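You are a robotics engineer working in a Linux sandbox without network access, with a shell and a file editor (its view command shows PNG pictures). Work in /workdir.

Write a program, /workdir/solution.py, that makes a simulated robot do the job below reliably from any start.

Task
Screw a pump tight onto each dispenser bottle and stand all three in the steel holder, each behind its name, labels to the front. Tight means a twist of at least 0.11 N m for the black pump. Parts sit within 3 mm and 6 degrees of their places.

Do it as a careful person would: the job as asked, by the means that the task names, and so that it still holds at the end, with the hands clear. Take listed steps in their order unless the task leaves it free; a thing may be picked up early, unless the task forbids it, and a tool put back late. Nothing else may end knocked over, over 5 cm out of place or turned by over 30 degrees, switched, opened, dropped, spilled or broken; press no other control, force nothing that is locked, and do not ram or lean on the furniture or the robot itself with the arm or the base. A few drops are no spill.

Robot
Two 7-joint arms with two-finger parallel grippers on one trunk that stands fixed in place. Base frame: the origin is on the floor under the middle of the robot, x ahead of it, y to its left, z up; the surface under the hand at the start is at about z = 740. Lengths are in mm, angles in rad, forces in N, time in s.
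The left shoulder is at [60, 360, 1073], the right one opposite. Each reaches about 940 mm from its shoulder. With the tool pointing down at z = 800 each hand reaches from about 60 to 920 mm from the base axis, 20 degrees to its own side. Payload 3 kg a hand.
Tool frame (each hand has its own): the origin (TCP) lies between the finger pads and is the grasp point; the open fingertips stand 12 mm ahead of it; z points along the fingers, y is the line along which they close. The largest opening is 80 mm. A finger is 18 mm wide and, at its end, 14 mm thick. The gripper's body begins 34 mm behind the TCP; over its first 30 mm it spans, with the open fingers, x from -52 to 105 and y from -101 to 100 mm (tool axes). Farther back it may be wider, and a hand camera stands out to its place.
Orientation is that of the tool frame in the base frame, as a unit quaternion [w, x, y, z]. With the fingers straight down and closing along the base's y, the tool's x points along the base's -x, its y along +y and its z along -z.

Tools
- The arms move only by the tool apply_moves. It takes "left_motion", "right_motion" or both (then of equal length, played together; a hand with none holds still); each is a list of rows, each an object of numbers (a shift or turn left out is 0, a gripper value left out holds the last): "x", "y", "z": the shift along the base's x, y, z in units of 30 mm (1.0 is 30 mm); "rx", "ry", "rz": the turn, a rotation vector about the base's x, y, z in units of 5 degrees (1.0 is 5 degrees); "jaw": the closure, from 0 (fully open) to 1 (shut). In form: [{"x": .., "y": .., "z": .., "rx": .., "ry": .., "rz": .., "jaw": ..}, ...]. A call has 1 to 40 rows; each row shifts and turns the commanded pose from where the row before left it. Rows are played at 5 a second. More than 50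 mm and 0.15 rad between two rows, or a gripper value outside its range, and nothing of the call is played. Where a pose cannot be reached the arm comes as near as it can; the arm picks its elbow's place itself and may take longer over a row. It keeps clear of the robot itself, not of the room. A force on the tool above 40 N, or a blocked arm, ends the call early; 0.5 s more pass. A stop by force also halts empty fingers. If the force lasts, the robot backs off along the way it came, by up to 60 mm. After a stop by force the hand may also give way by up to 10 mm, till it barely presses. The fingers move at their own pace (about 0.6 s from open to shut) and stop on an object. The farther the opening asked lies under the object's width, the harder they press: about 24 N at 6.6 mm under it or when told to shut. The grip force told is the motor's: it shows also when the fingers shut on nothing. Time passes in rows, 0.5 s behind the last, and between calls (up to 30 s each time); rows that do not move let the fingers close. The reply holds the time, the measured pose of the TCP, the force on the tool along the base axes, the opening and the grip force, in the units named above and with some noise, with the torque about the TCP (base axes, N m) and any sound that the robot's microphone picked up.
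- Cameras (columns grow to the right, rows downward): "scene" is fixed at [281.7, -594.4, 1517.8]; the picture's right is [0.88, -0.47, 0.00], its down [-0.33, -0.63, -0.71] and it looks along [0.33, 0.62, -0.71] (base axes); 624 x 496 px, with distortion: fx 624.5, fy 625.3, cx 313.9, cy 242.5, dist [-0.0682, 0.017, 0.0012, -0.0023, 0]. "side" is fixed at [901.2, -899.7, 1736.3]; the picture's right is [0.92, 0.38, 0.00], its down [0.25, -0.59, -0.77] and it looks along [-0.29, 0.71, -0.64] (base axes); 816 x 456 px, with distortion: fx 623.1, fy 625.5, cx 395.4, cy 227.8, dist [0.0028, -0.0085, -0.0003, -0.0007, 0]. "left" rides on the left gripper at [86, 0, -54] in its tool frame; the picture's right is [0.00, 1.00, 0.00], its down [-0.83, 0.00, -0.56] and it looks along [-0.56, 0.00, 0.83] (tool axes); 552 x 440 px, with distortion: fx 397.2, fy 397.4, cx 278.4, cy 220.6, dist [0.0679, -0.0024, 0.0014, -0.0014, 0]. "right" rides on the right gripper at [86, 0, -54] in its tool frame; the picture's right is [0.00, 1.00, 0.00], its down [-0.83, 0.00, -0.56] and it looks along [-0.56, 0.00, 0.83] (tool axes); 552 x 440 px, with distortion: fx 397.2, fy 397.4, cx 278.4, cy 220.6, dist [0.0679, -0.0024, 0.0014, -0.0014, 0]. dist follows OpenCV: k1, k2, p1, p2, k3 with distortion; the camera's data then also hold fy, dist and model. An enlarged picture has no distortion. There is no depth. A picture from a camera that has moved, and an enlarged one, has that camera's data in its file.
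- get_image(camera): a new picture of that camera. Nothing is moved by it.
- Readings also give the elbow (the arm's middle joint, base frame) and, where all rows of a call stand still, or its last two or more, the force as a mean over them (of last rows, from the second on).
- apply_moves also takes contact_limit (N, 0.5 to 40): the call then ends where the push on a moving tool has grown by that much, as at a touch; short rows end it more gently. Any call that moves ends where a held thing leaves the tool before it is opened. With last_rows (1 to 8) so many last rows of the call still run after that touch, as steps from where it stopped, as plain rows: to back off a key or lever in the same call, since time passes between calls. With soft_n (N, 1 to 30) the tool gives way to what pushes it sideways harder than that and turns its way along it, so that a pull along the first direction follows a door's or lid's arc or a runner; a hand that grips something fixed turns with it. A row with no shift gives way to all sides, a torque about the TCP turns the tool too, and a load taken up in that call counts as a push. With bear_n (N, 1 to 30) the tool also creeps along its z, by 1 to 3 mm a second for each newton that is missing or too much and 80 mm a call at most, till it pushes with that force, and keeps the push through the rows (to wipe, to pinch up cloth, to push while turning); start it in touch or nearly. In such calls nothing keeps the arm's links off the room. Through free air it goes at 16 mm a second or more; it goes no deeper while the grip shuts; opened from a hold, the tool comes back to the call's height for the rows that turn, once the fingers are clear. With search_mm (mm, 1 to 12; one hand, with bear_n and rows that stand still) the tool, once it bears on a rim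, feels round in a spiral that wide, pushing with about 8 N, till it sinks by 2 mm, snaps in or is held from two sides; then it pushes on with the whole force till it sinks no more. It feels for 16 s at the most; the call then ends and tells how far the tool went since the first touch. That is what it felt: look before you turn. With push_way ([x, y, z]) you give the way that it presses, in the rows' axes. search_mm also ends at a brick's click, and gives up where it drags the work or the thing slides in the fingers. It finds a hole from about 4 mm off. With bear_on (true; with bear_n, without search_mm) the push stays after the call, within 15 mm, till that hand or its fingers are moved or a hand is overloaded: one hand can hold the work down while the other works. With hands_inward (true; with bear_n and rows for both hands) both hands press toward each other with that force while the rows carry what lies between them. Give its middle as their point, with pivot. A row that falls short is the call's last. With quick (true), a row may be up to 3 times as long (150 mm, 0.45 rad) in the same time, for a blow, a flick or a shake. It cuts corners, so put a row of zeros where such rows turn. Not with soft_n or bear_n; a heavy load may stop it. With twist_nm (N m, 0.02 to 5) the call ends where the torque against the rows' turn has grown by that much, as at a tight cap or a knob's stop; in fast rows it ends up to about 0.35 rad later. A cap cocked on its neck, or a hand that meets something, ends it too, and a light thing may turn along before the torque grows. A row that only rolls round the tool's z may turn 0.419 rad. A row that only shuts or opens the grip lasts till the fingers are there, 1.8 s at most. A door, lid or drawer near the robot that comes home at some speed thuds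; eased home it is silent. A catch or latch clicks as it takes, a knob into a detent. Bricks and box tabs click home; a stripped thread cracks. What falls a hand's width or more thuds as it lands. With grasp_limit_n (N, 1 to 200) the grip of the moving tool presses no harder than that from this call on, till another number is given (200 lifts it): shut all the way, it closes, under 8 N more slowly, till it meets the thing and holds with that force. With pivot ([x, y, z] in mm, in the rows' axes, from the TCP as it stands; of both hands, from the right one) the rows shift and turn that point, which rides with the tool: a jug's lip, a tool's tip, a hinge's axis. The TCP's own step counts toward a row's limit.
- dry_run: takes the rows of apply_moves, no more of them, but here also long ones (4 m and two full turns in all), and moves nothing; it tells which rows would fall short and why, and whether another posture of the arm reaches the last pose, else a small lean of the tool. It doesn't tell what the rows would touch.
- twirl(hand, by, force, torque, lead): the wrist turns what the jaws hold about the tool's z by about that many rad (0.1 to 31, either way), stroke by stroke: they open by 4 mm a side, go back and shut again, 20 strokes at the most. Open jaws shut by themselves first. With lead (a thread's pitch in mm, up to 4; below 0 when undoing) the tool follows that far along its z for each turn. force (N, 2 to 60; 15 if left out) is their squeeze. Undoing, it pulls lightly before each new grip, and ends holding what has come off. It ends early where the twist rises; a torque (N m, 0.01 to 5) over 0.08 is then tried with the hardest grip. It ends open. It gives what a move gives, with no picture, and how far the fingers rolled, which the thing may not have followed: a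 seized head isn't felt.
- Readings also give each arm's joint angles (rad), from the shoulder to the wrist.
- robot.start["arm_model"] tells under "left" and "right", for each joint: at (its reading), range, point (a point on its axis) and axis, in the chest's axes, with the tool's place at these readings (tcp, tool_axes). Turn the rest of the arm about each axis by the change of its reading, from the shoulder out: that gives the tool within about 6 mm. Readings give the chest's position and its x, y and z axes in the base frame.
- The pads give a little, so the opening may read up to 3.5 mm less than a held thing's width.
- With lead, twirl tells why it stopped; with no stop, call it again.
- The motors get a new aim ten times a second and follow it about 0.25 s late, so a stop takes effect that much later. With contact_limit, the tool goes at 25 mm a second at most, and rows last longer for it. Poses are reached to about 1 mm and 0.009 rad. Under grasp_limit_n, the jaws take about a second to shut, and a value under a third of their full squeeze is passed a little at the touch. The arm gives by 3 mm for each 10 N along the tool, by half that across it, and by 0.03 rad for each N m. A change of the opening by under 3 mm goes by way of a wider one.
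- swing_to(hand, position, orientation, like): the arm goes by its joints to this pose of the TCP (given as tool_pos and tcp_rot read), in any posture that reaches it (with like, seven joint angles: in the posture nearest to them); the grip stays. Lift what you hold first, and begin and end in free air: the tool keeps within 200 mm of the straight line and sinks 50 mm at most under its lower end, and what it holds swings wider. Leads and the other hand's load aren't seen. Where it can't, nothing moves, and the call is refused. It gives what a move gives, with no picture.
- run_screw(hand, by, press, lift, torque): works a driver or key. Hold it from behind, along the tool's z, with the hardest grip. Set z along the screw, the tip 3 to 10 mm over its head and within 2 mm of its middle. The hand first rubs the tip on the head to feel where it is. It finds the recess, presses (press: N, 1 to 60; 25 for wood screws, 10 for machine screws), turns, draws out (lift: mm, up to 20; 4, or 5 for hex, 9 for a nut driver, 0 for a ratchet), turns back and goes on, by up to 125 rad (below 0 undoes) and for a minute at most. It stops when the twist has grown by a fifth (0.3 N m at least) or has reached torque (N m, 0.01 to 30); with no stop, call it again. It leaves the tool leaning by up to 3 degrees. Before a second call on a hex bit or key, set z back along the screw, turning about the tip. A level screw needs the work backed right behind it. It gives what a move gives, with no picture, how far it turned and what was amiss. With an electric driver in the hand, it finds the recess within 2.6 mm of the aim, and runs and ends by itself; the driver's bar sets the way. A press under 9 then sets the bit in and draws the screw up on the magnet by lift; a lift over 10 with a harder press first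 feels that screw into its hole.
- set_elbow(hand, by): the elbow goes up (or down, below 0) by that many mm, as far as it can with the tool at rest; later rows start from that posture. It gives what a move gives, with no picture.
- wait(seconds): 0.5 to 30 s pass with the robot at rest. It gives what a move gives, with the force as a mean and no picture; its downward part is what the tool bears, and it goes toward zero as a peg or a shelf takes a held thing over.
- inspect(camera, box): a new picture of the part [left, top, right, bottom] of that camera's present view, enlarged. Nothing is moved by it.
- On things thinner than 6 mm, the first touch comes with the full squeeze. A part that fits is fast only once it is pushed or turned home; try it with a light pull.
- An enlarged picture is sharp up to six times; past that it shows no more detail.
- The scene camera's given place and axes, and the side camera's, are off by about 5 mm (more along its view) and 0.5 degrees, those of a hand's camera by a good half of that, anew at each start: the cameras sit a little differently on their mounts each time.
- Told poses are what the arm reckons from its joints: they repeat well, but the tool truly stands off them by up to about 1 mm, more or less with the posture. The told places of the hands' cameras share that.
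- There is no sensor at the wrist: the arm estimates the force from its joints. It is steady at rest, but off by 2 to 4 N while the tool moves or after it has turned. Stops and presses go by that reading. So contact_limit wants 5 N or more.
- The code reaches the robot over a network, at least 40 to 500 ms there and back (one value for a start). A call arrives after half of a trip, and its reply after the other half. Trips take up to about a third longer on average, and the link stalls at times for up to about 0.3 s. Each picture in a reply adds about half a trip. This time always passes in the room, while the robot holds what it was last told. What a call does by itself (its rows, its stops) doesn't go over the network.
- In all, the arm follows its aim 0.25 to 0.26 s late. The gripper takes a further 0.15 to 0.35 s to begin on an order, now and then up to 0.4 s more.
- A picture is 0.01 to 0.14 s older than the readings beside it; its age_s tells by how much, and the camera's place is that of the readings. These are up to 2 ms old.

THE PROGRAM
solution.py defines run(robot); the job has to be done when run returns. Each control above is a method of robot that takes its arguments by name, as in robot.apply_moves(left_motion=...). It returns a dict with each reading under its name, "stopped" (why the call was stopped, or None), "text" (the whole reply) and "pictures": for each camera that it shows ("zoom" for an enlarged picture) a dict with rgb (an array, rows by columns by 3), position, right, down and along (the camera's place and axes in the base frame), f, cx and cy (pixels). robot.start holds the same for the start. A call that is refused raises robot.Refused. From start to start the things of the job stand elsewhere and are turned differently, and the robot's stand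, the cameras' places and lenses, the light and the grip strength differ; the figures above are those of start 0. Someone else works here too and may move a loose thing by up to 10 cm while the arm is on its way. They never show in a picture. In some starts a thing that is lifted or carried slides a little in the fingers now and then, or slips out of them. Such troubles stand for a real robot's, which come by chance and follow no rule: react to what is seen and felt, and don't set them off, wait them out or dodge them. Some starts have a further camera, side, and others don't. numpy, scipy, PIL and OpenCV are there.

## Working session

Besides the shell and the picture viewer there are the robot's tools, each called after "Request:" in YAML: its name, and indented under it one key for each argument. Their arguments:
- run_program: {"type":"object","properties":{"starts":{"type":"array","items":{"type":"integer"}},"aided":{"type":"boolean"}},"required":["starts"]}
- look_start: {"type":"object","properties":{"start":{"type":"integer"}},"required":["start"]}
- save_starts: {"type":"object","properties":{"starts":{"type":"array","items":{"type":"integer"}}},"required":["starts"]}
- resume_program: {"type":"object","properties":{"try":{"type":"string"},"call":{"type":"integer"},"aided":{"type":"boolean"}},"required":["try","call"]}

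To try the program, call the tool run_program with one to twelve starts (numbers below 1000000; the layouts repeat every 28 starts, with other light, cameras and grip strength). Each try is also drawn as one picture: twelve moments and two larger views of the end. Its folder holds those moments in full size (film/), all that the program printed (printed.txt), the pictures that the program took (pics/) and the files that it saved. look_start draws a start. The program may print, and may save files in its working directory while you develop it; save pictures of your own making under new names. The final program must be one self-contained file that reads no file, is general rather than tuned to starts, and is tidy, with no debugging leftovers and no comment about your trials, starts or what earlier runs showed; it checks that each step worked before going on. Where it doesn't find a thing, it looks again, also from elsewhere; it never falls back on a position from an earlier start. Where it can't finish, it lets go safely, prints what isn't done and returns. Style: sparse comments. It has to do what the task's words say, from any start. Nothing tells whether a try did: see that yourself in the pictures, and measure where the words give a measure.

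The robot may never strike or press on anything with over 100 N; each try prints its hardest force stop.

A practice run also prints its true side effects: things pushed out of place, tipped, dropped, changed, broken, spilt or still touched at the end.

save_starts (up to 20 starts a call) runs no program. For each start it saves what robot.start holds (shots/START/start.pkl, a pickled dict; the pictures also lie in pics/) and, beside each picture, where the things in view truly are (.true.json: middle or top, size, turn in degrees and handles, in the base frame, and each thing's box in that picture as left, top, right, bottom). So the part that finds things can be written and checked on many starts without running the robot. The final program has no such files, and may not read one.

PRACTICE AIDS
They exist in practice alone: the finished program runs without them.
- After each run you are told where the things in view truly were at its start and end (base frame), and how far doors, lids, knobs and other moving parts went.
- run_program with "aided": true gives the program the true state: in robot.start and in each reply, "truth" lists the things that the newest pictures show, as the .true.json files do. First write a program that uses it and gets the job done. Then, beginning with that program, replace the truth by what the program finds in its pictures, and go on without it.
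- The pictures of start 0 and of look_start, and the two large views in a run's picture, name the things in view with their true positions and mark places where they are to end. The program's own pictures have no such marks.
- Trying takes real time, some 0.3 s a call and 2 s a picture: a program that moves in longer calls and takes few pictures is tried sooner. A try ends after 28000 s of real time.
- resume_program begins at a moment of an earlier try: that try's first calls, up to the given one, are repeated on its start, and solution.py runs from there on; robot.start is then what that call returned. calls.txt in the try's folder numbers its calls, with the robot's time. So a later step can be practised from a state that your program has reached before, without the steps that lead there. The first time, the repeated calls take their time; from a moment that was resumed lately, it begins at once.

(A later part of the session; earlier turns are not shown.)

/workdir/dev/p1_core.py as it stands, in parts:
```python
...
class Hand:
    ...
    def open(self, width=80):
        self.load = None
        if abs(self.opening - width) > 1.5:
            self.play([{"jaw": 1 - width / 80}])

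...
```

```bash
        if cost < (np.inf if bottle is self.brought else 5):
            return self.fit_pump(bottle, hold)
        self.bring_to_work(bottle)
        self.brought = bottle

    def let_go(self):
        """Sets down what the hands hold and brings them clear."""
        for hand in (self.right, self.left):
            hand.aim = hand.pose
            hand.open(min(80, max(hand.opening + 16, 46)) if hand.opening < 48 else 80)
            hand.go(raised(hand.aim, np.clip(980 - hand.aim[2, 3], 0, 160)), speed=100)
            self.park(hand)

    def to_do(self):
        """The unfinished bottles: one that is begun first, then the one nearest to the middle."""
        return sorted((bottle for bottle in self.scene.bottles if not bottle.checked),
                      key=lambda b: (self.setbacks[b.name] // 3, b.shape is BOTTLE, b is not self.brought,
                                     np.inf if b.place is None else b.place[1, 3]))

    def work(self):
        self.brought, self.setbacks = None, dict.fromkeys(KINDS, 0)
        for _ in range(40):
            bottle = self.scene.bottles[0]
            try:
                self.survey()
                if not self.to_do():
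                    return
                bottle = self.to_do()[0]
                for hand in self.hands:
                    if hand.doubt == 1:
                        self.true_up(hand)
                if not self.scene.names:
                    self.read_holder()
                self.advance(bottle)
            except (Trouble, self.robot.Refused) as trouble:
                print(f"Trying again: {trouble}.")
                self.setbacks[bottle.name] += 1
                self.let_go()
                if sum(self.setbacks.values()) > 3:
                    return


def run(robot):
    job = Job(robot)
    job.work()
    for bottle in job.to_do():
        print(f"Not done: the {bottle.name} bottle "
              + ("does not stand right in the holder." if bottle.tight else "has no tight pump and is not in the holder."))
E
python - <<'E'
s=open('/workdir/dev/p3_view.py').read()
s=s.replace("reaches=(6, 4, 2.5, 1.5, 1), doubt=0.0):","reaches=(6, 4, 2.5, 1.5, 1), doubt=0.0, about=None):")
s=s.replace("    first_mount = hand.mount\n","    first_mount, about = hand.mount, place if about is None else about\n")
s=s.replace("return nudged(place, *np.split(v[:len(free)] @ free, 2)), mount","return nudged(about, *np.split(v[:len(free)] @ free, 2)) @ inverse(about) @ place, mount")
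s=s.replace('''SLIDING = freedom''','''def resting_freedom(place):
    """That of a lying part, which may be propped up on something."""
    axis = place[:3, 2]
    return freedom((20 * X, 20 * Y, 3 * Z), (0.5 * Z, 0.3 * axis, 3 * DEG * np.cross(Z, axis)))


SLIDING = freedom''')
open('/workdir/dev/p3_view.py','w').write(s)
s=open('/workdir/dev/p4_find.py').read()
s=s.replace("place = fit(shape, place, own, STANDING, (8, 5, 3, 2))","place = fit(shape, place, own, STANDING if place[2, 2] > 0.8 else resting_freedom(place), (8, 5, 3, 2))")
open('/workdir/dev/p4_find.py','w').write(s)
s=open('/workdir/dev/p5_move.py').read()
s=s.replace("class Grasp:","HOVER = 62.0\nSTAND_SIDE, TABLE_SIDE = 470.0, 640.0\n\n\nclass Grasp:")
open('/workdir/dev/p5_move.py','w').write(s)
E
cat > dev/trace.py <<'E'

def _f(a):
    if isinstance(a,Hand): return a.name[0].upper()
    if isinstance(a,Part): return a.name[:7]+('*' if a.shape is DISPENSER else '')+(_f(a.place) if a.place is not None else '?')
    if isinstance(a,Grasp): return f'G(z{a.tool[2,3]:.0f} yaw{bearing(a.tool[:,1])/DEG+90:.0f} lean{np.arctan2(a.tool[2,0],-a.tool[2,2])/DEG:.0f})'
    if isinstance(a,np.ndarray) and a.shape==(4,4): return f'({a[0,3]:.1f},{a[1,3]:.1f},{a[2,3]:.1f} {yaw_of(a)/DEG:.1f}'+(f' t{np.arccos(min(1,abs(a[2,2])))/DEG:.1f})' if abs(a[2,2])<.99999 else ')')
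    if isinstance(a,(list,tuple)): return '['+','.join(_f(x) for x in a)+']' if len(a)<4 else f'[{len(a)}]'
    if isinstance(a,(float,np.floating)): return f'{a:.2f}'
    if isinstance(a,(str,int,bool,type(None))): return str(a)
    if isinstance(a,np.ndarray) and a.size==1: return f'{a.item():.2f}'
    return '.'
_depth=[0]
def _wrap(cls,name,after=None,pre=True):
    f=getattr(cls,name)
    def g(self,*a,**k):
        ind=' '*_depth[0]
        if pre: print(f'{ind}{name} #{SPY.n} v{len(_DATA)}',*[_f(x) for x in a])
        _depth[0]+=1; t0=_time.process_time()
        try: r=f(self,*a,**k)
        finally: _depth[0]-=1
        if after: print(f'{ind}{name}=>',after(self,r,*a),f'{_time.process_time()-t0:.0f}s' if _time.process_time()-t0>3 else '')
        return r
    setattr(cls,name,g)
def _tr(p):
    c=[t for t in SPY.truth if p.name[:5] in t['name']]
    if not c or p.place is None: return ''
    t=min(c,key=lambda t:np.linalg.norm(t['centre']-p.place[:3,3])); return f"TRUE{[int(x) for x in t['centre']]} {t['yaw']:.0f} t{t['tilt']}"
_sup=support; _last=[0]
def support(*a,**k):
    _last[0]=_sup(*a,**k); return _last[0]
_Ti=Trouble.__init__
def _tinit(s,m): _Ti(s,m); print(f'!! #{SPY.n} v{len(_DATA)} sup {_last[0]:.2f}',m)
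Trouble.__init__=_tinit
for n in 'true_up read_holder bring_to_work hang_up steady fetch_pump fit_pump stand take let_go screw'.split(): _wrap(Job,n)
_wrap(Scene,'update',lambda s,r,v:f'v{v[0].n}-{v[-1].n} '+' '.join(_f(p) for p in s.parts)+str(s.missing() or ''),False)
_wrap(Job,'plan',lambda s,r,*a:_f(r),False)
_wrap(Job,'holds',lambda s,r,b,sp:f'{len(sp)} {np.isfinite(r[0]).sum()} {r[0].min():.2f} {sp[r[0].argmin()]} {_f(r[1][r[0].argmin()])}',False)
_wrap(Job,'sight',lambda s,r,h,p,*a:f'v{len(_DATA)-1} {_f(p)} {_last[0]:.2f} {_tr(p)}',False)
_wrap(Job,'look_round',lambda s,r,h,p:f'v{len(_DATA)-4} {_f(p)} {_last[0]:.2f} {_tr(p)} mount {h.mount[:3,3]}',False)
_wrap(Job,'check_grip',lambda s,r,h:f'#{SPY.n} v{len(_DATA)-1} grip{_f(h.grip)} {_f(h.load)} {_last[0]:.2f} w{h.opening} {_tr(h.load)}',False)
_wrap(Job,'seat_pump',lambda s,r,seat:f'#{SPY.n} {_f(s.right.pose@s.right.grip)}')
_wrap(Job,'set_down',lambda s,r,*a:f'#{SPY.n}')
_wrap(Job,'twist',lambda s,r:f'{r:.2f} {max(b.turned for b in s.scene.bottles if not b.tight)/DEG:.0f} z{s.right.pose[2,3]:.1f} w{s.right.opening} F{s.right.read("force")} R{s.right.read("torque")[2]} L{s.left.read("torque")[2]}',False)
_rl=read_label
def read_label(p,v):
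    r=_rl(p,v); print(f'  label {wrap(r+yaw_of(p))/DEG:.1f} rel {r/DEG:.1f}'); return r
E
python - <<'E'
s=open('/workdir/dev/dbg.py').read()
s=s.replace("s.n=0; s.t=0","s.n=0; s.t=0; s.truth=[]").replace("            for t in r.get('truth',[]): TRUTH","            s.truth=r.get('truth',[])\n            for t in s.truth if 'exp' in globals() else []: TRUTH")
s=s.replace("_DATA.append((TAG[0],hand.name,p,hand.pose,hand.opening))","p['mount']=hand.mount; p['truth']=SPY.truth; _DATA.append((TAG[0],hand.name,p,hand.pose,hand.opening))")
open('/workdir/dev/dbg.py','w').write(s)
s=open('/workdir/dev/lib.py').read()
s=s.replace("v=View(pic,H[n]);","H[n].mount=pic.get('mount',np.eye(4)); v=View(pic,H[n]); v.truth=pic.get('truth');")
open('/workdir/dev/lib.py','w').write(s)
E
echo 'cd /workdir; cat dev/p[0-9]_*.py dev/dbg.py dev/trace.py > solution.py; python -m pyflakes solution.py 2>/dev/null; python -c "import solution"' > dev/mk.sh; bash dev/mk.sh
```

```text
(no output)
```

Request:
run_program:
  starts: [0]
  aided: true

```text
start 0: the program ran to its end; ended at 945 s after 633 calls; force stops 0; side effects: none; picture: runs/018_start0/film.png
truly, at the start (base frame, mm): steel bottle holder middle [665.0, 154.0, 762.0], turned 143.0 degrees; shampoo dispenser bottle middle [471.0, 206.0, 816.0], turned -35.0 degrees; conditioner dispenser bottle middle [644.0, 314.0, 816.0], turned -80.0 degrees; shower gel dispenser bottle middle [457.0, 358.0, 816.0], turned -55.0 degrees; black pump middle [588.0, -18.0, 752.0], turned 61.0 degrees; black pump middle [623.0, -246.0, 834.0], turned -130.0 degrees; black pump middle [594.0, -308.0, 834.0], turned -110.0 degrees; white draining rack middle [632.0, -253.0, 807.0], turned -115.0 degrees
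truly, at the end (base frame, mm): steel bottle holder middle [665.0, 154.0, 762.0], turned 143.0 degrees; shampoo dispenser bottle middle [731.0, 105.0, 823.0], turned 144.0 degrees; conditioner dispenser bottle middle [513.0, -90.0, 816.0], turned -42.0 degrees; shower gel dispenser bottle middle [457.0, 358.0, 816.0], turned -55.0 degrees; black pump middle [588.0, -18.0, 752.0], turned 61.0 degrees; black pump middle [738.0, 114.0, 843.0], turned 145.0 degrees; black pump middle [510.0, -79.0, 839.0], turned -164.0 degrees
```

```bash
cd /workdir; cut -c1-260 runs/018_start0/log.txt | head -120
```

```text
update=> v2-9 holder(663.7,153.7,740.0 143.3) rack(637.4,-258.1,740.0 65.3) leaflet(857.1,7.9,740.0 -89.8) shampoo(468.8,206.6,740.0 -9.1) conditi(641.7,313.7,740.0 22.2) shower (455.3,357.9,740.0 28.9) pump(636.0,-256.7,875.0 -130.9) pump(608.4,-315.2,875.0 -
true_up #19 v10 L
 look_round=> v10 conditi(643.6,313.4,740.0 24.0) 0.87 TRUE[644, 314, 816] -80 t0 mount [-0.84 -0.48  3.7 ] 
true_up #28 v14 R
 look_round=> v14 shampoo(471.6,206.5,740.0 -9.1) 0.92 TRUE[471, 206, 816] -35 t0 mount [-0.64 -1.22 -1.06] 
read_holder #37 v18
holds=> 1 0 inf [471.6  206.52 740.  ] G(z59 yaw210 lean90) 
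bring_to_work #40 v19 shampoo(471.6,206.5,740.0 -9.1)
 holds=> 61 46 6.83 [ 486.67 -116.32  740.  ] G(z59 yaw-10 lean90) 
 plan=> [R,G(z150 yaw-30 lean0),(486.7,-116.3,740.0 0.0)] 6s
 take #40 v19 R shampoo(471.6,206.5,740.0 -9.1) G(z150 yaw-30 lean0)
  sight=> v19 shampoo(471.7,206.5,740.0 -7.0) 0.94 TRUE[471, 206, 816] -35 t0 
      #49 t=109.4 swing_to stopped: stopped (right hand): the held thing left the tool; the commanded pose is now the measured one ['stopped (right hand): the held thing left the tool; the commanded pose is now the measured one']
!! #49 v20 sup 0.94 the right arm did not get through: stopped (right hand): the held thing left the tool; the commanded pose is now the measured one
Trying again: the right arm did not get through: stopped (right hand): the held thing left the tool; the commanded pose is now the measured one.
let_go #49 v20
update=> v20-27 holder(664.5,153.5,740.0 143.3) rack(634.6,-254.0,740.0 65.1) leaflet(857.1,7.9,740.0 -89.8) shampoo(470.1,206.0,740.0 -22.0) conditi(643.3,313.3,740.0 45.2) shower (456.7,357.4,740.0 15.7) pump(633.4,-254.3,875.0 -131.1) pump(605.3,-313.0,875.
holds=> 1 0 inf [470.06 206.03 740.  ] G(z59 yaw210 lean90) 
bring_to_work #72 v28 shampoo(470.1,206.0,740.0 -22.0)
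 holds=> 60 45 6.83 [ 486.67 -116.32  740.  ] G(z59 yaw-10 lean90) 
 plan=> [R,G(z150 yaw-30 lean0),(486.7,-116.3,740.0 0.0)] 8s
 take #72 v28 R shampoo(470.1,206.0,740.0 -22.0) G(z150 yaw-30 lean0)
  sight=> v28 shampoo(471.5,206.3,740.0 -26.6) 0.94 TRUE[470, 206, 816] -37 t0 
 check_grip=> #85 v29 grip(-1.4,-0.0,150.1 -30.6 t0.7) shampoo(485.5,-116.5,801.9 0.3 t0.5) 0.91 w23.1 TRUE[485, -117, 878] -7 t0 
 set_down #85 v30 R (486.7,-116.3,740.0 -0.0) 62.00 40
      #92 t=175.5 apply_moves stopped: stopped in row 4 (right hand): the force on the tool changed by as much as was asked; the commanded pose now l []
 set_down=> #95 
update=> v30-37 holder(664.6,153.6,740.0 143.3) rack(634.8,-254.0,740.0 65.3) leaflet(857.1,7.9,740.0 -89.8) shampoo(487.9,-116.0,740.0 -16.7) conditi(643.3,313.3,740.0 47.7) shower (456.6,357.7,740.0 8.5) pump(633.7,-254.3,875.0 -130.5) pump(605.6,-313.1,875.
holds=> 1 1 6.83 [ 487.89 -115.99  740.  ] G(z59 yaw-10 lean90) 
fit_pump #115 v38 shampoo(487.9,-116.0,740.0 -16.7) G(z59 yaw-10 lean90)
 look_round=> v38 shampoo(486.5,-115.4,740.0 -12.0) 0.95 TRUE[485, -115, 816] -6 t0 mount [-0.77 -1.17 -1.08] 
  label -6.2 rel 5.7
 steady #123 v42 shampoo(486.5,-115.4,740.0 -12.0) G(z59 yaw-10 lean90)
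  sight=> v42 shampoo(486.0,-115.0,740.0 -12.0) 0.95 TRUE[485, -115, 816] -6 t0 
  sight=> v43 shampoo(486.7,-114.8,740.0 -10.2) 0.96 TRUE[486, -115, 816] -6 t0 
 fetch_pump #135 v44 shampoo(486.7,-114.8,740.0 -10.2)
  plan=> [R,G(z16 yaw240 lean0),(486.7,-114.8,943.3 -4.5)] 
  take #135 v44 R pump(633.7,-254.3,875.0 -130.5) G(z16 yaw240 lean0)
   sight=> v44 pump(633.0,-254.2,875.0 -129.9) 0.84 TRUE[623, -246, 834] -130 t0 
  check_grip=> #150 v45 grip(-0.1,-0.7,16.4 -119.7 t0.4) pump(487.2,-114.8,1034.9 -4.2) 0.79 w30.3 TRUE[484, -127, 996] -4 t0 
 seat_pump #152 v46 (486.7,-114.8,883.3 -4.5)
      #158 t=279.4 apply_moves stopped: stopped in row 5 (right hand): the force on the tool changed by as much as was asked; the commanded pose now l []
 seat_pump=> #162 (488.3,-114.2,882.1 -4.6) 
 screw #163 v46 shampoo*(486.7,-114.8,740.0 -10.2)
  twist=> 0.13 0 z898.5 w30.3 F[0.5 2.5 8. ] R0.12 L-0.13 
  twist=> -0.11 90 z897.5 w30.3 F[ 2.9 -3.   5.7] R-0.17 L0.05 
  twist=> -0.05 126 z897.1 w30.3 F[ 2.1 -3.4  6. ] R-0.26 L-0.14 
  twist=> 0.05 126 z896.9 w30.3 F[-2.  -1.4  0.2] R0.16 L0.06 
  twist=> -0.13 216 z896.1 w30.3 F[-1.2  1.4 -0.6] R-0.14 L0.14 
  twist=> -0.28 306 z895.0 w30.3 F[ 3.6  0.6 -0.5] R-0.26 L0.25 
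  twist=> 0.12 306 z895.5 w30.3 F[-1.2 -0.1  0.8] R0.27 L0.05 
  twist=> -0.04 396 z894.5 w30.3 F[0.9 0.7 2.1] R-0.07 L-0.01 
  twist=> -0.19 486 z893.6 w30.3 F[ 2.7  1.3 -0.2] R-0.35 L0.06 
  twist=> -0.24 489 z893.6 w30.3 F[ 3.   1.  -1.5] R-0.35 L0.09 
  twist=> 0.06 489 z893.3 w30.3 F[-1.  -0.1  1.5] R0.22 L0.11 
  twist=> 0.04 579 z892.9 w30.3 F[0.7 0.7 0.3] R0.09 L0.01 
  twist=> -0.18 669 z891.6 w30.3 F[ 4.7 -0.5 -0.9] R-0.21 L0.06 
  twist=> 0.00 671 z891.7 w30.3 F[ 2.7  0.2 -2.5] R-0.13 L-0.1 
!! #244 v46 sup 0.79 the right hand did not get through: it fell short
Trying again: the right hand did not get through: it fell short.
let_go #244 v46
update=> v46-53 holder(664.5,153.7,740.0 143.2) rack(634.6,-254.2,740.0 65.2) leaflet(857.1,7.9,740.0 -89.8) shampoo*(488.4,-116.0,740.0 42.3) conditi(643.2,313.4,740.0 20.6) shower (456.5,357.8,740.0 -3.5) pump(605.4,-313.2,875.0 -110.1) pump(631.7,-29.6,756.
holds=> 1 1 6.83 [ 488.43 -115.95  740.  ] G(z59 yaw-10 lean90) 
fit_pump #270 v54 shampoo*(488.4,-116.0,740.0 42.3) G(z59 yaw-10 lean90)
 look_round=> v54 shampoo*(486.8,-114.8,740.0 43.1) 0.90 TRUE[486, -115, 816] -7 t0 mount [-0.77 -1.7  -0.51] 
  label -7.4 rel -50.5
 steady #278 v58 shampoo*(486.8,-114.8,740.0 43.1) G(z59 yaw-10 lean90)
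  sight=> v58 shampoo*(486.5,-114.6,740.0 43.1) 0.92 TRUE[486, -115, 816] -7 t0 
  sight=> v59 shampoo*(486.8,-114.3,740.0 43.0) 0.94 TRUE[486, -114, 816] -7 t0 
 take #291 v60 R pump(486.8,-114.3,883.3 43.0) G(z16 yaw-90 lean0) .
  sight=> v60 pump(486.8,-114.5,877.4 43.7) 0.83 TRUE[493, -122, 837] 44 t0 
 screw #298 v61 shampoo*(486.8,-114.3,740.0 43.0)
  twist=> -0.11 671 z893.6 w30.3 F[-3.1 -2.4  6.9] R-0.14 L0.07 
  twist=> -0.11 690 z893.4 w30.3 F[-3.2 -2.2  9.5] R-0.15 L0.05 
  twist=> -0.16 695 z893.4 w30.3 F[-2.9 -2.1  9.5] R-0.25 L0.08 
  twist=> -0.08 700 z893.3 w30.3 F[-2.6 -1.5  7.1] R-0.2 L-0.04 
  twist=> -0.05 705 z893.3 w30.3 F[-2.5 -1.1  6.3] R-0.17 L-0.05 
  twist=> -0.03 710 z893.2 w30.3 F[-2.5 -0.7  6.1] R-0.13 L-0.06 
  twist=> -0.02 715 z893.2 w30.3 F[-2.9  0.3  6.2] R-0.12 L-0.09 
  twist=> -0.02 720 z893.1 w30.3 F[-2.  -0.5  6.1] R-0.13 L-0.09 
  twist=> 0.10 725 z893.1 w30.3 F[-1.7 -0.6  5.9] R0.09 L-0.06 
  twist=> 0.09 730 z893.2 w30.6 F[-1.3 -0.8  6.1] R0.04 L-0.15 
  twist=> 0.16 735 z893.2 w30.9 F[-1.5 -2.8  6.5] R0.1 L-0.19 
  twist=> 0.06 740 z893.2 w30.9 F[-0.7 -2.3  5.6] R-0.06 L-0.21 
  twist=> -0.01 745 z893.2 w30.9 F[-0.3 -3.4  5.7] R-0.17 L-0.14 
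  twist=> -0.02 750 z893.2 w30.6 F[-0.9 -2.8  7. ] R-0.26 L-0.18 
  twist=> 0.19 755 z893.2 w30.3 F[-0.1 -2.3  5.5] R-0.1 L-0.44 
  twist=> 0.10 755 z893.2 w30.3 F[-0.8 -2.3  5.5] R-0.16 L-0.31 
  twist=> 0.24 760 z892.9 w30.6 F[-0.1 -0.9  5.2] R-0.01 L-0.48 
  twist=> 0.22 760 z892.9 w30.6 F[ 0.2 -1.1  4.9] R-0.01 L-0.42 
update=> v61-68 holder(664.7,153.6,740.0 143.3) rack(634.0,-254.4,740.0 65.1) leaflet(857.1,7.9,740.0 -89.8) shampoo*(487.8,-115.8,740.0 -12.1) conditi(643.3,313.3,740.0 0.6) shower (456.8,357.4,740.0 -16.0) pump(605.2,-313.3,875.0 -110.2) pump(631.8,-29.5,754
stand #393 v69 shampoo*(487.8,-115.8,740.0 -12.1)
 look_round=> v69 shampoo*(486.4,-114.8,740.0 -9.0) 0.93 TRUE[485, -115, 816] -10 t0 mount [-0.77 -1.48 -0.93] 
  label -10.0 rel -1.0
 plan=> [L,G(z153 yaw90 lean0),(730.4,104.5,742.0 144.3)] 
 take #402 v73 L shampoo*(486.4,-114.8,740.0 -9.0) G(z153 yaw90 lean0)
  sight=> v73 shampoo*(485.3,-115.1,740.0 -9.1) 0.91 TRUE[485, -115, 816] -10 t0 
 check_grip=> #417 v74 grip(-0.2,-0.8,154.3 89.9 t0.3) shampoo*(730.6,104.2,803.5 144.6 t0.5) 0.92 w30.3 TRUE[730, 105, 881] 144 t1 
 sight=> v75 holder(665.1,153.7,740.0 143.3) 0.81 TRUE[665, 154, 762] 143 t0 
 set_down #418 v76 L (730.8,104.7,742.0 144.3) 62.00 46.50
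      #423 t=627.0 apply_moves stopped: stopped in row 4 (left hand): the force on the tool changed by as much as was asked; the commanded pose now li []
 set_down=> #425 
 sight=> v76 shampoo*(731.2,104.7,742.0 144.7) 0.63 TRUE[731, 105, 823] 144 t0 
 sight=> v77 holder(665.0,153.8,740.0 143.3) 0.76 TRUE[665, 154, 762] 143 t0 
update=> v78-85 holder(664.6,153.5,740.0 143.2) rack(634.7,-254.0,740.0 65.3) leaflet(857.1,7.9,740.0 -89.8) shampoo*(731.5,104.7,742.0 137.1) conditi(643.2,313.4,740.0 46.2) shower (456.4,357.8,740.0 -17.4) pump(605.5,-313.2,875.0 -110.2) pump(631.9,-29.5,755
holds=> 1 0 inf [643.17 313.37 740.  ] G(z59 yaw210 lean90) 
bring_to_work #446 v86 conditi(643.2,313.4,740.0 46.2)
 holds=> 72 45 6.83 [ 486.67 -116.32  740.  ] G(z59 yaw-10 lean90) 
 plan=> [L,G(z150 yaw0 lean0),(513.3,-88.4,740.0 60.0)] 9s
 take #446 v86 L conditi(643.2,313.4,740.0 46.2) G(z150 yaw0 lean0)
  sight=> v86 conditi(643.3,313.5,740.0 43.8) 0.89 TRUE[644, 314, 816] -80 t0 
      #454 t=678.0 apply_moves stopped: stopped in row 1 (left hand): the held thing left the tool; the commanded pose is now the measured one ['stopped in row 1 (left hand): the held thing left the tool; the commanded pose is now the measured one']
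!! #454 v87 sup 0.89 the left hand did not get through: stopped in row 1 (left hand): the held thing left the tool; the commanded pose is now the measured one
Trying again: the left hand did not get through: stopped in row 1 (left hand): the held thing left the tool; the commanded pose is now the measured one.
let_go #454 v87
update=> v87-94 holder(664.7,153.4,740.0 143.2) rack(634.3,-254.6,740.0 65.0) leaflet(857.1,7.9,740.0 -89.8) shampoo*(731.9,104.7,742.0 138.2) conditi(639.3,315.0,740.0 25.7) shower (456.5,357.7,740.0 -16.4) pump(605.5,-313.3,875.0 -110.0) pump(632.0,-29.5,755
holds=> 1 0 inf [639.33 314.98 740.  ] G(z59 yaw210 lean90) 
bring_to_work #477 v95 conditi(639.3,315.0,740.0 25.7)
 holds=> 73 45 6.83 [ 486.67 -116.32  740.  ] G(z59 yaw-10 lean90) 
 plan=> [L,G(z150 yaw0 lean0),(513.3,-88.4,740.0 60.0)] 9s
```

```bash
cd /workdir; sed -n '121,200p' runs/018_start0/log.txt | cut -c1-200 | grep -v '^update'; sed -n '42,50p;238,245p' runs/018_start0/calls.txt | tr '\n' ';'; cat > solution.py <<'E'
import numpy as np
def run(robot):
    np.set_printoptions(precision=2,suppress=True,linewidth=200)
    f=open('log.txt','w')
    def rd(tag,n=6,rows=1):
        R=[robot.apply_moves(right_motion=[{}]*rows) for _ in range(n)]
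        a=np.array([[r['right_torque'][2],r['left_torque'][2]] for r in R]); r=R[-1]
        t=[(x['name'][:3],x['yaw']) for x in r['truth'] if abs(x['centre'][1]+115)<30 and x['centre'][0]<520]
        print(tag,'R',a[:,0].mean().round(2),'L',a[:,1].mean().round(2),'sd',a.std(0),'w',r['right_grip_width'],r['right_grip_force'],r['left_grip_force'],t,file=f); return a
    a=rd('rest',24); print(a.T,file=f)
    a=rd('rest5',8,6); print(a.T,file=f)
    def turn(d): robot.apply_moves(right_motion=[{'rz':-d/5/(int(abs(d)/8)+1)}]*(int(abs(d)/8)+1))
    turn(15); s=686; rd(s)
    for d in (8,8,6,6,4,3,3,3,3,3,3):
        turn(d); s+=d; rd(s)
    robot.apply_moves(right_motion=[{'jaw':.45}]); rd('open',10)
E
```

```text
 take #477 v95 L conditi(639.3,315.0,740.0 25.7) G(z150 yaw0 lean0)
  sight=> v95 conditi(639.2,315.0,740.0 26.7) 0.87 TRUE[640, 315, 816] -76 t0 
 check_grip=> #490 v96 grip(0.4,0.7,150.3 -0.5 t0.4) conditi(513.3,-88.1,801.4 60.0 t0.5) 0.79 w23.4 TRUE[514, -88, 879] -43 t0 
 set_down #490 v97 L (513.3,-88.4,740.0 60.0) 62.00 40
 set_down=> #498 
holds=> 1 1 6.83 [516.22 -90.71 740.  ] G(z59 yaw-10 lean90) 
fit_pump #517 v105 conditi(516.2,-90.7,740.0 36.7) G(z59 yaw-10 lean90)
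 look_round=> v105 conditi(514.3,-89.8,740.0 33.7) 0.91 TRUE[513, -90, 816] -43 t0 mount [-0.77 -1.15 -0.67] 
  label -44.0 rel -77.8
 steady #525 v109 conditi(514.3,-89.8,740.0 33.7) G(z59 yaw-10 lean90)
  sight=> v109 conditi(513.8,-89.0,740.0 33.7) 0.97 TRUE[513, -90, 816] -43 t0 
  sight=> v110 conditi(514.3,-89.9,740.0 26.1) 0.94 TRUE[513, -90, 816] -42 t0 
 fetch_pump #536 v111 conditi(514.3,-89.9,740.0 26.1)
  plan=> [R,G(z16 yaw-90 lean0),(514.3,-89.9,943.3 -51.7)] 
  take #536 v111 R pump(605.5,-313.4,875.0 -110.3) G(z16 yaw-90 lean0)
   sight=> v111 pump(605.9,-312.7,875.0 -110.2) 0.87 TRUE[594, -308, 834] -110 t0 
  check_grip=> #552 v112 grip(-0.6,-0.2,17.0 -90.0) pump(516.0,-90.4,1035.2 -51.9 t0.4) 0.85 w30.3 TRUE[505, -98, 996] -51 t0 
 seat_pump #554 v113 (514.3,-89.9,883.3 -51.7)
      #560 t=844.2 apply_moves stopped: stopped in row 5 (right hand): the force on the tool changed by as much as was asked; the commanded pose now l []
 seat_pump=> #563 (515.2,-89.3,881.8 -51.8 t0.4) 
 screw #564 v113 conditi*(514.3,-89.9,740.0 26.1)
  twist=> -0.06 0 z898.6 w30.3 F[-1.1  1.3  6. ] R0.12 L0.24 
  twist=> -0.18 90 z897.7 w30.3 F[-0.5 -3.4  4.8] R-0.02 L0.3 
  twist=> -0.20 109 z897.5 w30.3 F[-1.1 -3.6  6.3] R-0.2 L0.21 
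  twist=> 0.06 109 z898.3 w30.3 F[-2.5 -1.  -0.2] R0.17 L0.06 
  twist=> -0.07 199 z897.8 w30.3 F[0.  1.1 0.9] R0.02 L0.24 
  twist=> -0.21 289 z896.7 w30.3 F[ 1.1  2.5 -1.4] R-0.26 L0.2 
  twist=> -0.29 290 z896.6 w30.3 F[ 0.4  2.3 -0.7] R-0.29 L0.32 
  twist=> 0.14 290 z896.6 w30.6 F[-1.7  1.1 -0.3] R0.38 L0.12 
  twist=> -0.10 380 z895.4 w30.3 F[1.8 0.4 1.2] R-0.07 L0.12 
  twist=> -0.18 470 z894.5 w30.6 F[ 2.7 -3.  -1. ] R-0.3 L-0.01 
  twist=> -0.22 473 z894.5 w30.6 F[ 2.4 -3.6  0.6] R-0.31 L0.15 
!! #626 v113 sup 0.85 the right hand did not get through: it fell short
Trying again: the right hand did not get through: it fell short.
let_go #626 v113
Not done: the conditioner bottle has no tight pump and is not in the holder.
Not done: the shower gel bottle has no tight pump and is not in the holder.
42 100.5 s swing_to;43 100.7 s inspect;44 102.3 s apply_moves;45 105.2 s apply_moves;46 106.0 s apply_moves;47 107.2 s apply_moves;48 108.6 s apply_moves;49 109.4 s swing_to;50 110.8 s apply_moves;238 383.1 s apply_moves;239 383.9 s apply_moves;240 385.1 s apply_moves;241 390.5 s apply_moves;242 391.9 s apply_moves;243 392.8 s apply_moves;244 393.6 s apply_moves;245 394.8 s apply_moves;
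```

Request:
resume_program:
  try: "018_start0"
  call: 298
  aided: true

```text
start 0: the program ran to its end; ended at 598 s after 127 calls; force stops 0; side effects: pd bottle0 is still touched; picture: runs/019_start0/film.png
truly, at the start (base frame, mm): steel bottle holder middle [665.0, 154.0, 762.0], turned 143.0 degrees; shampoo dispenser bottle middle [471.0, 206.0, 816.0], turned -35.0 degrees; conditioner dispenser bottle middle [644.0, 314.0, 816.0], turned -80.0 degrees; shower gel dispenser bottle middle [457.0, 358.0, 816.0], turned -55.0 degrees; black pump middle [588.0, -18.0, 752.0], turned 61.0 degrees; black pump middle [623.0, -246.0, 834.0], turned -130.0 degrees; black pump middle [594.0, -308.0, 834.0], turned -110.0 degrees; white draining rack middle [632.0, -253.0, 807.0], turned -115.0 degrees
truly, at the end (base frame, mm): steel bottle holder middle [665.0, 154.0, 762.0], turned 143.0 degrees; shampoo dispenser bottle middle [485.0, -115.0, 816.0], turned -10.0 degrees; conditioner dispenser bottle middle [644.0, 314.0, 816.0], turned -80.0 degrees; shower gel dispenser bottle middle [457.0, 358.0, 816.0], turned -55.0 degrees; black pump middle [588.0, -18.0, 752.0], turned 61.0 degrees; black pump middle [483.0, -125.0, 837.0], turned -8.0 degrees; black pump middle [594.0, -308.0, 834.0], turned -110.0 degrees; white draining rack middle [632.0, -253.0, 807.0], turned -115.0 degrees
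```

```bash
cd /workdir; cat runs/019*/log.txt
```

```text
rest R -0.15 L 0.07 sd [0.01 0.02] w 30.3 23.6 24.3 [('sha', -7.0), ('bla', 44.0)]
[[-0.15 -0.15 -0.14 -0.15 -0.14 -0.14 -0.15 -0.15 -0.16 -0.16 -0.16 -0.15 -0.15 -0.15 -0.14 -0.14 -0.15 -0.14 -0.14 -0.14 -0.14 -0.13 -0.13 -0.13]
 [ 0.05  0.07  0.08  0.08  0.07  0.09  0.07  0.05  0.07  0.09  0.1   0.11  0.1   0.06  0.06  0.06  0.04  0.07  0.07  0.1   0.09  0.08  0.06  0.07]]
rest5 R -0.12 L 0.16 sd [0.01 0.05] w 30.3 24.6 24.4 [('sha', -7.0), ('bla', 44.0)]
[[-0.13 -0.13 -0.13 -0.12 -0.11 -0.12 -0.13 -0.12]
 [ 0.09  0.11  0.11  0.15  0.21  0.17  0.2   0.21]]
686 R -0.14 L 0.05 sd [0.   0.03] w 30.3 24.2 24.3 [('sha', -7.0), ('bla', 29.0)]
694 R -0.22 L 0.06 sd [0.01 0.  ] w 30.3 23.8 24.1 [('sha', -7.0), ('bla', 21.0)]
702 R -0.19 L -0.01 sd [0.01 0.02] w 30.3 23.7 23.9 [('sha', -7.0), ('bla', 13.0)]
708 R -0.03 L -0.05 sd [0.   0.03] w 30.3 23.8 23.8 [('sha', -8.0), ('bla', 7.0)]
714 R -0.11 L -0.15 sd [0.01 0.02] w 30.3 24.0 24.0 [('sha', -7.0), ('bla', 1.0)]
718 R -0.08 L -0.18 sd [0.01 0.02] w 30.3 23.8 23.9 [('sha', -7.0), ('bla', -3.0)]
721 R -0.02 L -0.17 sd [0.01 0.03] w 30.3 24.0 24.4 [('sha', -7.0), ('bla', -6.0)]
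724 R 0.01 L -0.22 sd [0.04 0.05] w 30.3 23.5 23.4 [('sha', -10.0), ('bla', -8.0)]
727 R -0.02 L -0.34 sd [0.02 0.02] w 30.6 23.9 23.3 [('sha', -10.0), ('bla', -9.0)]
730 R 0.04 L -0.32 sd [0.03 0.07] w 30.6 24.2 23.6 [('sha', -10.0), ('bla', -9.0)]
733 R 0.02 L -0.42 sd [0.02 0.03] w 30.9 24.1 23.8 [('sha', -10.0), ('bla', -9.0)]
736 R 0.05 L -0.32 sd [0.03 0.04] w 30.9 24.6 23.5 [('sha', -10.0), ('bla', -9.0)]
open R -0.29 L -0.04 sd [0.01 0.02] w 43.8 0.1 23.4 [('sha', -10.0), ('bla', -8.0)]
```

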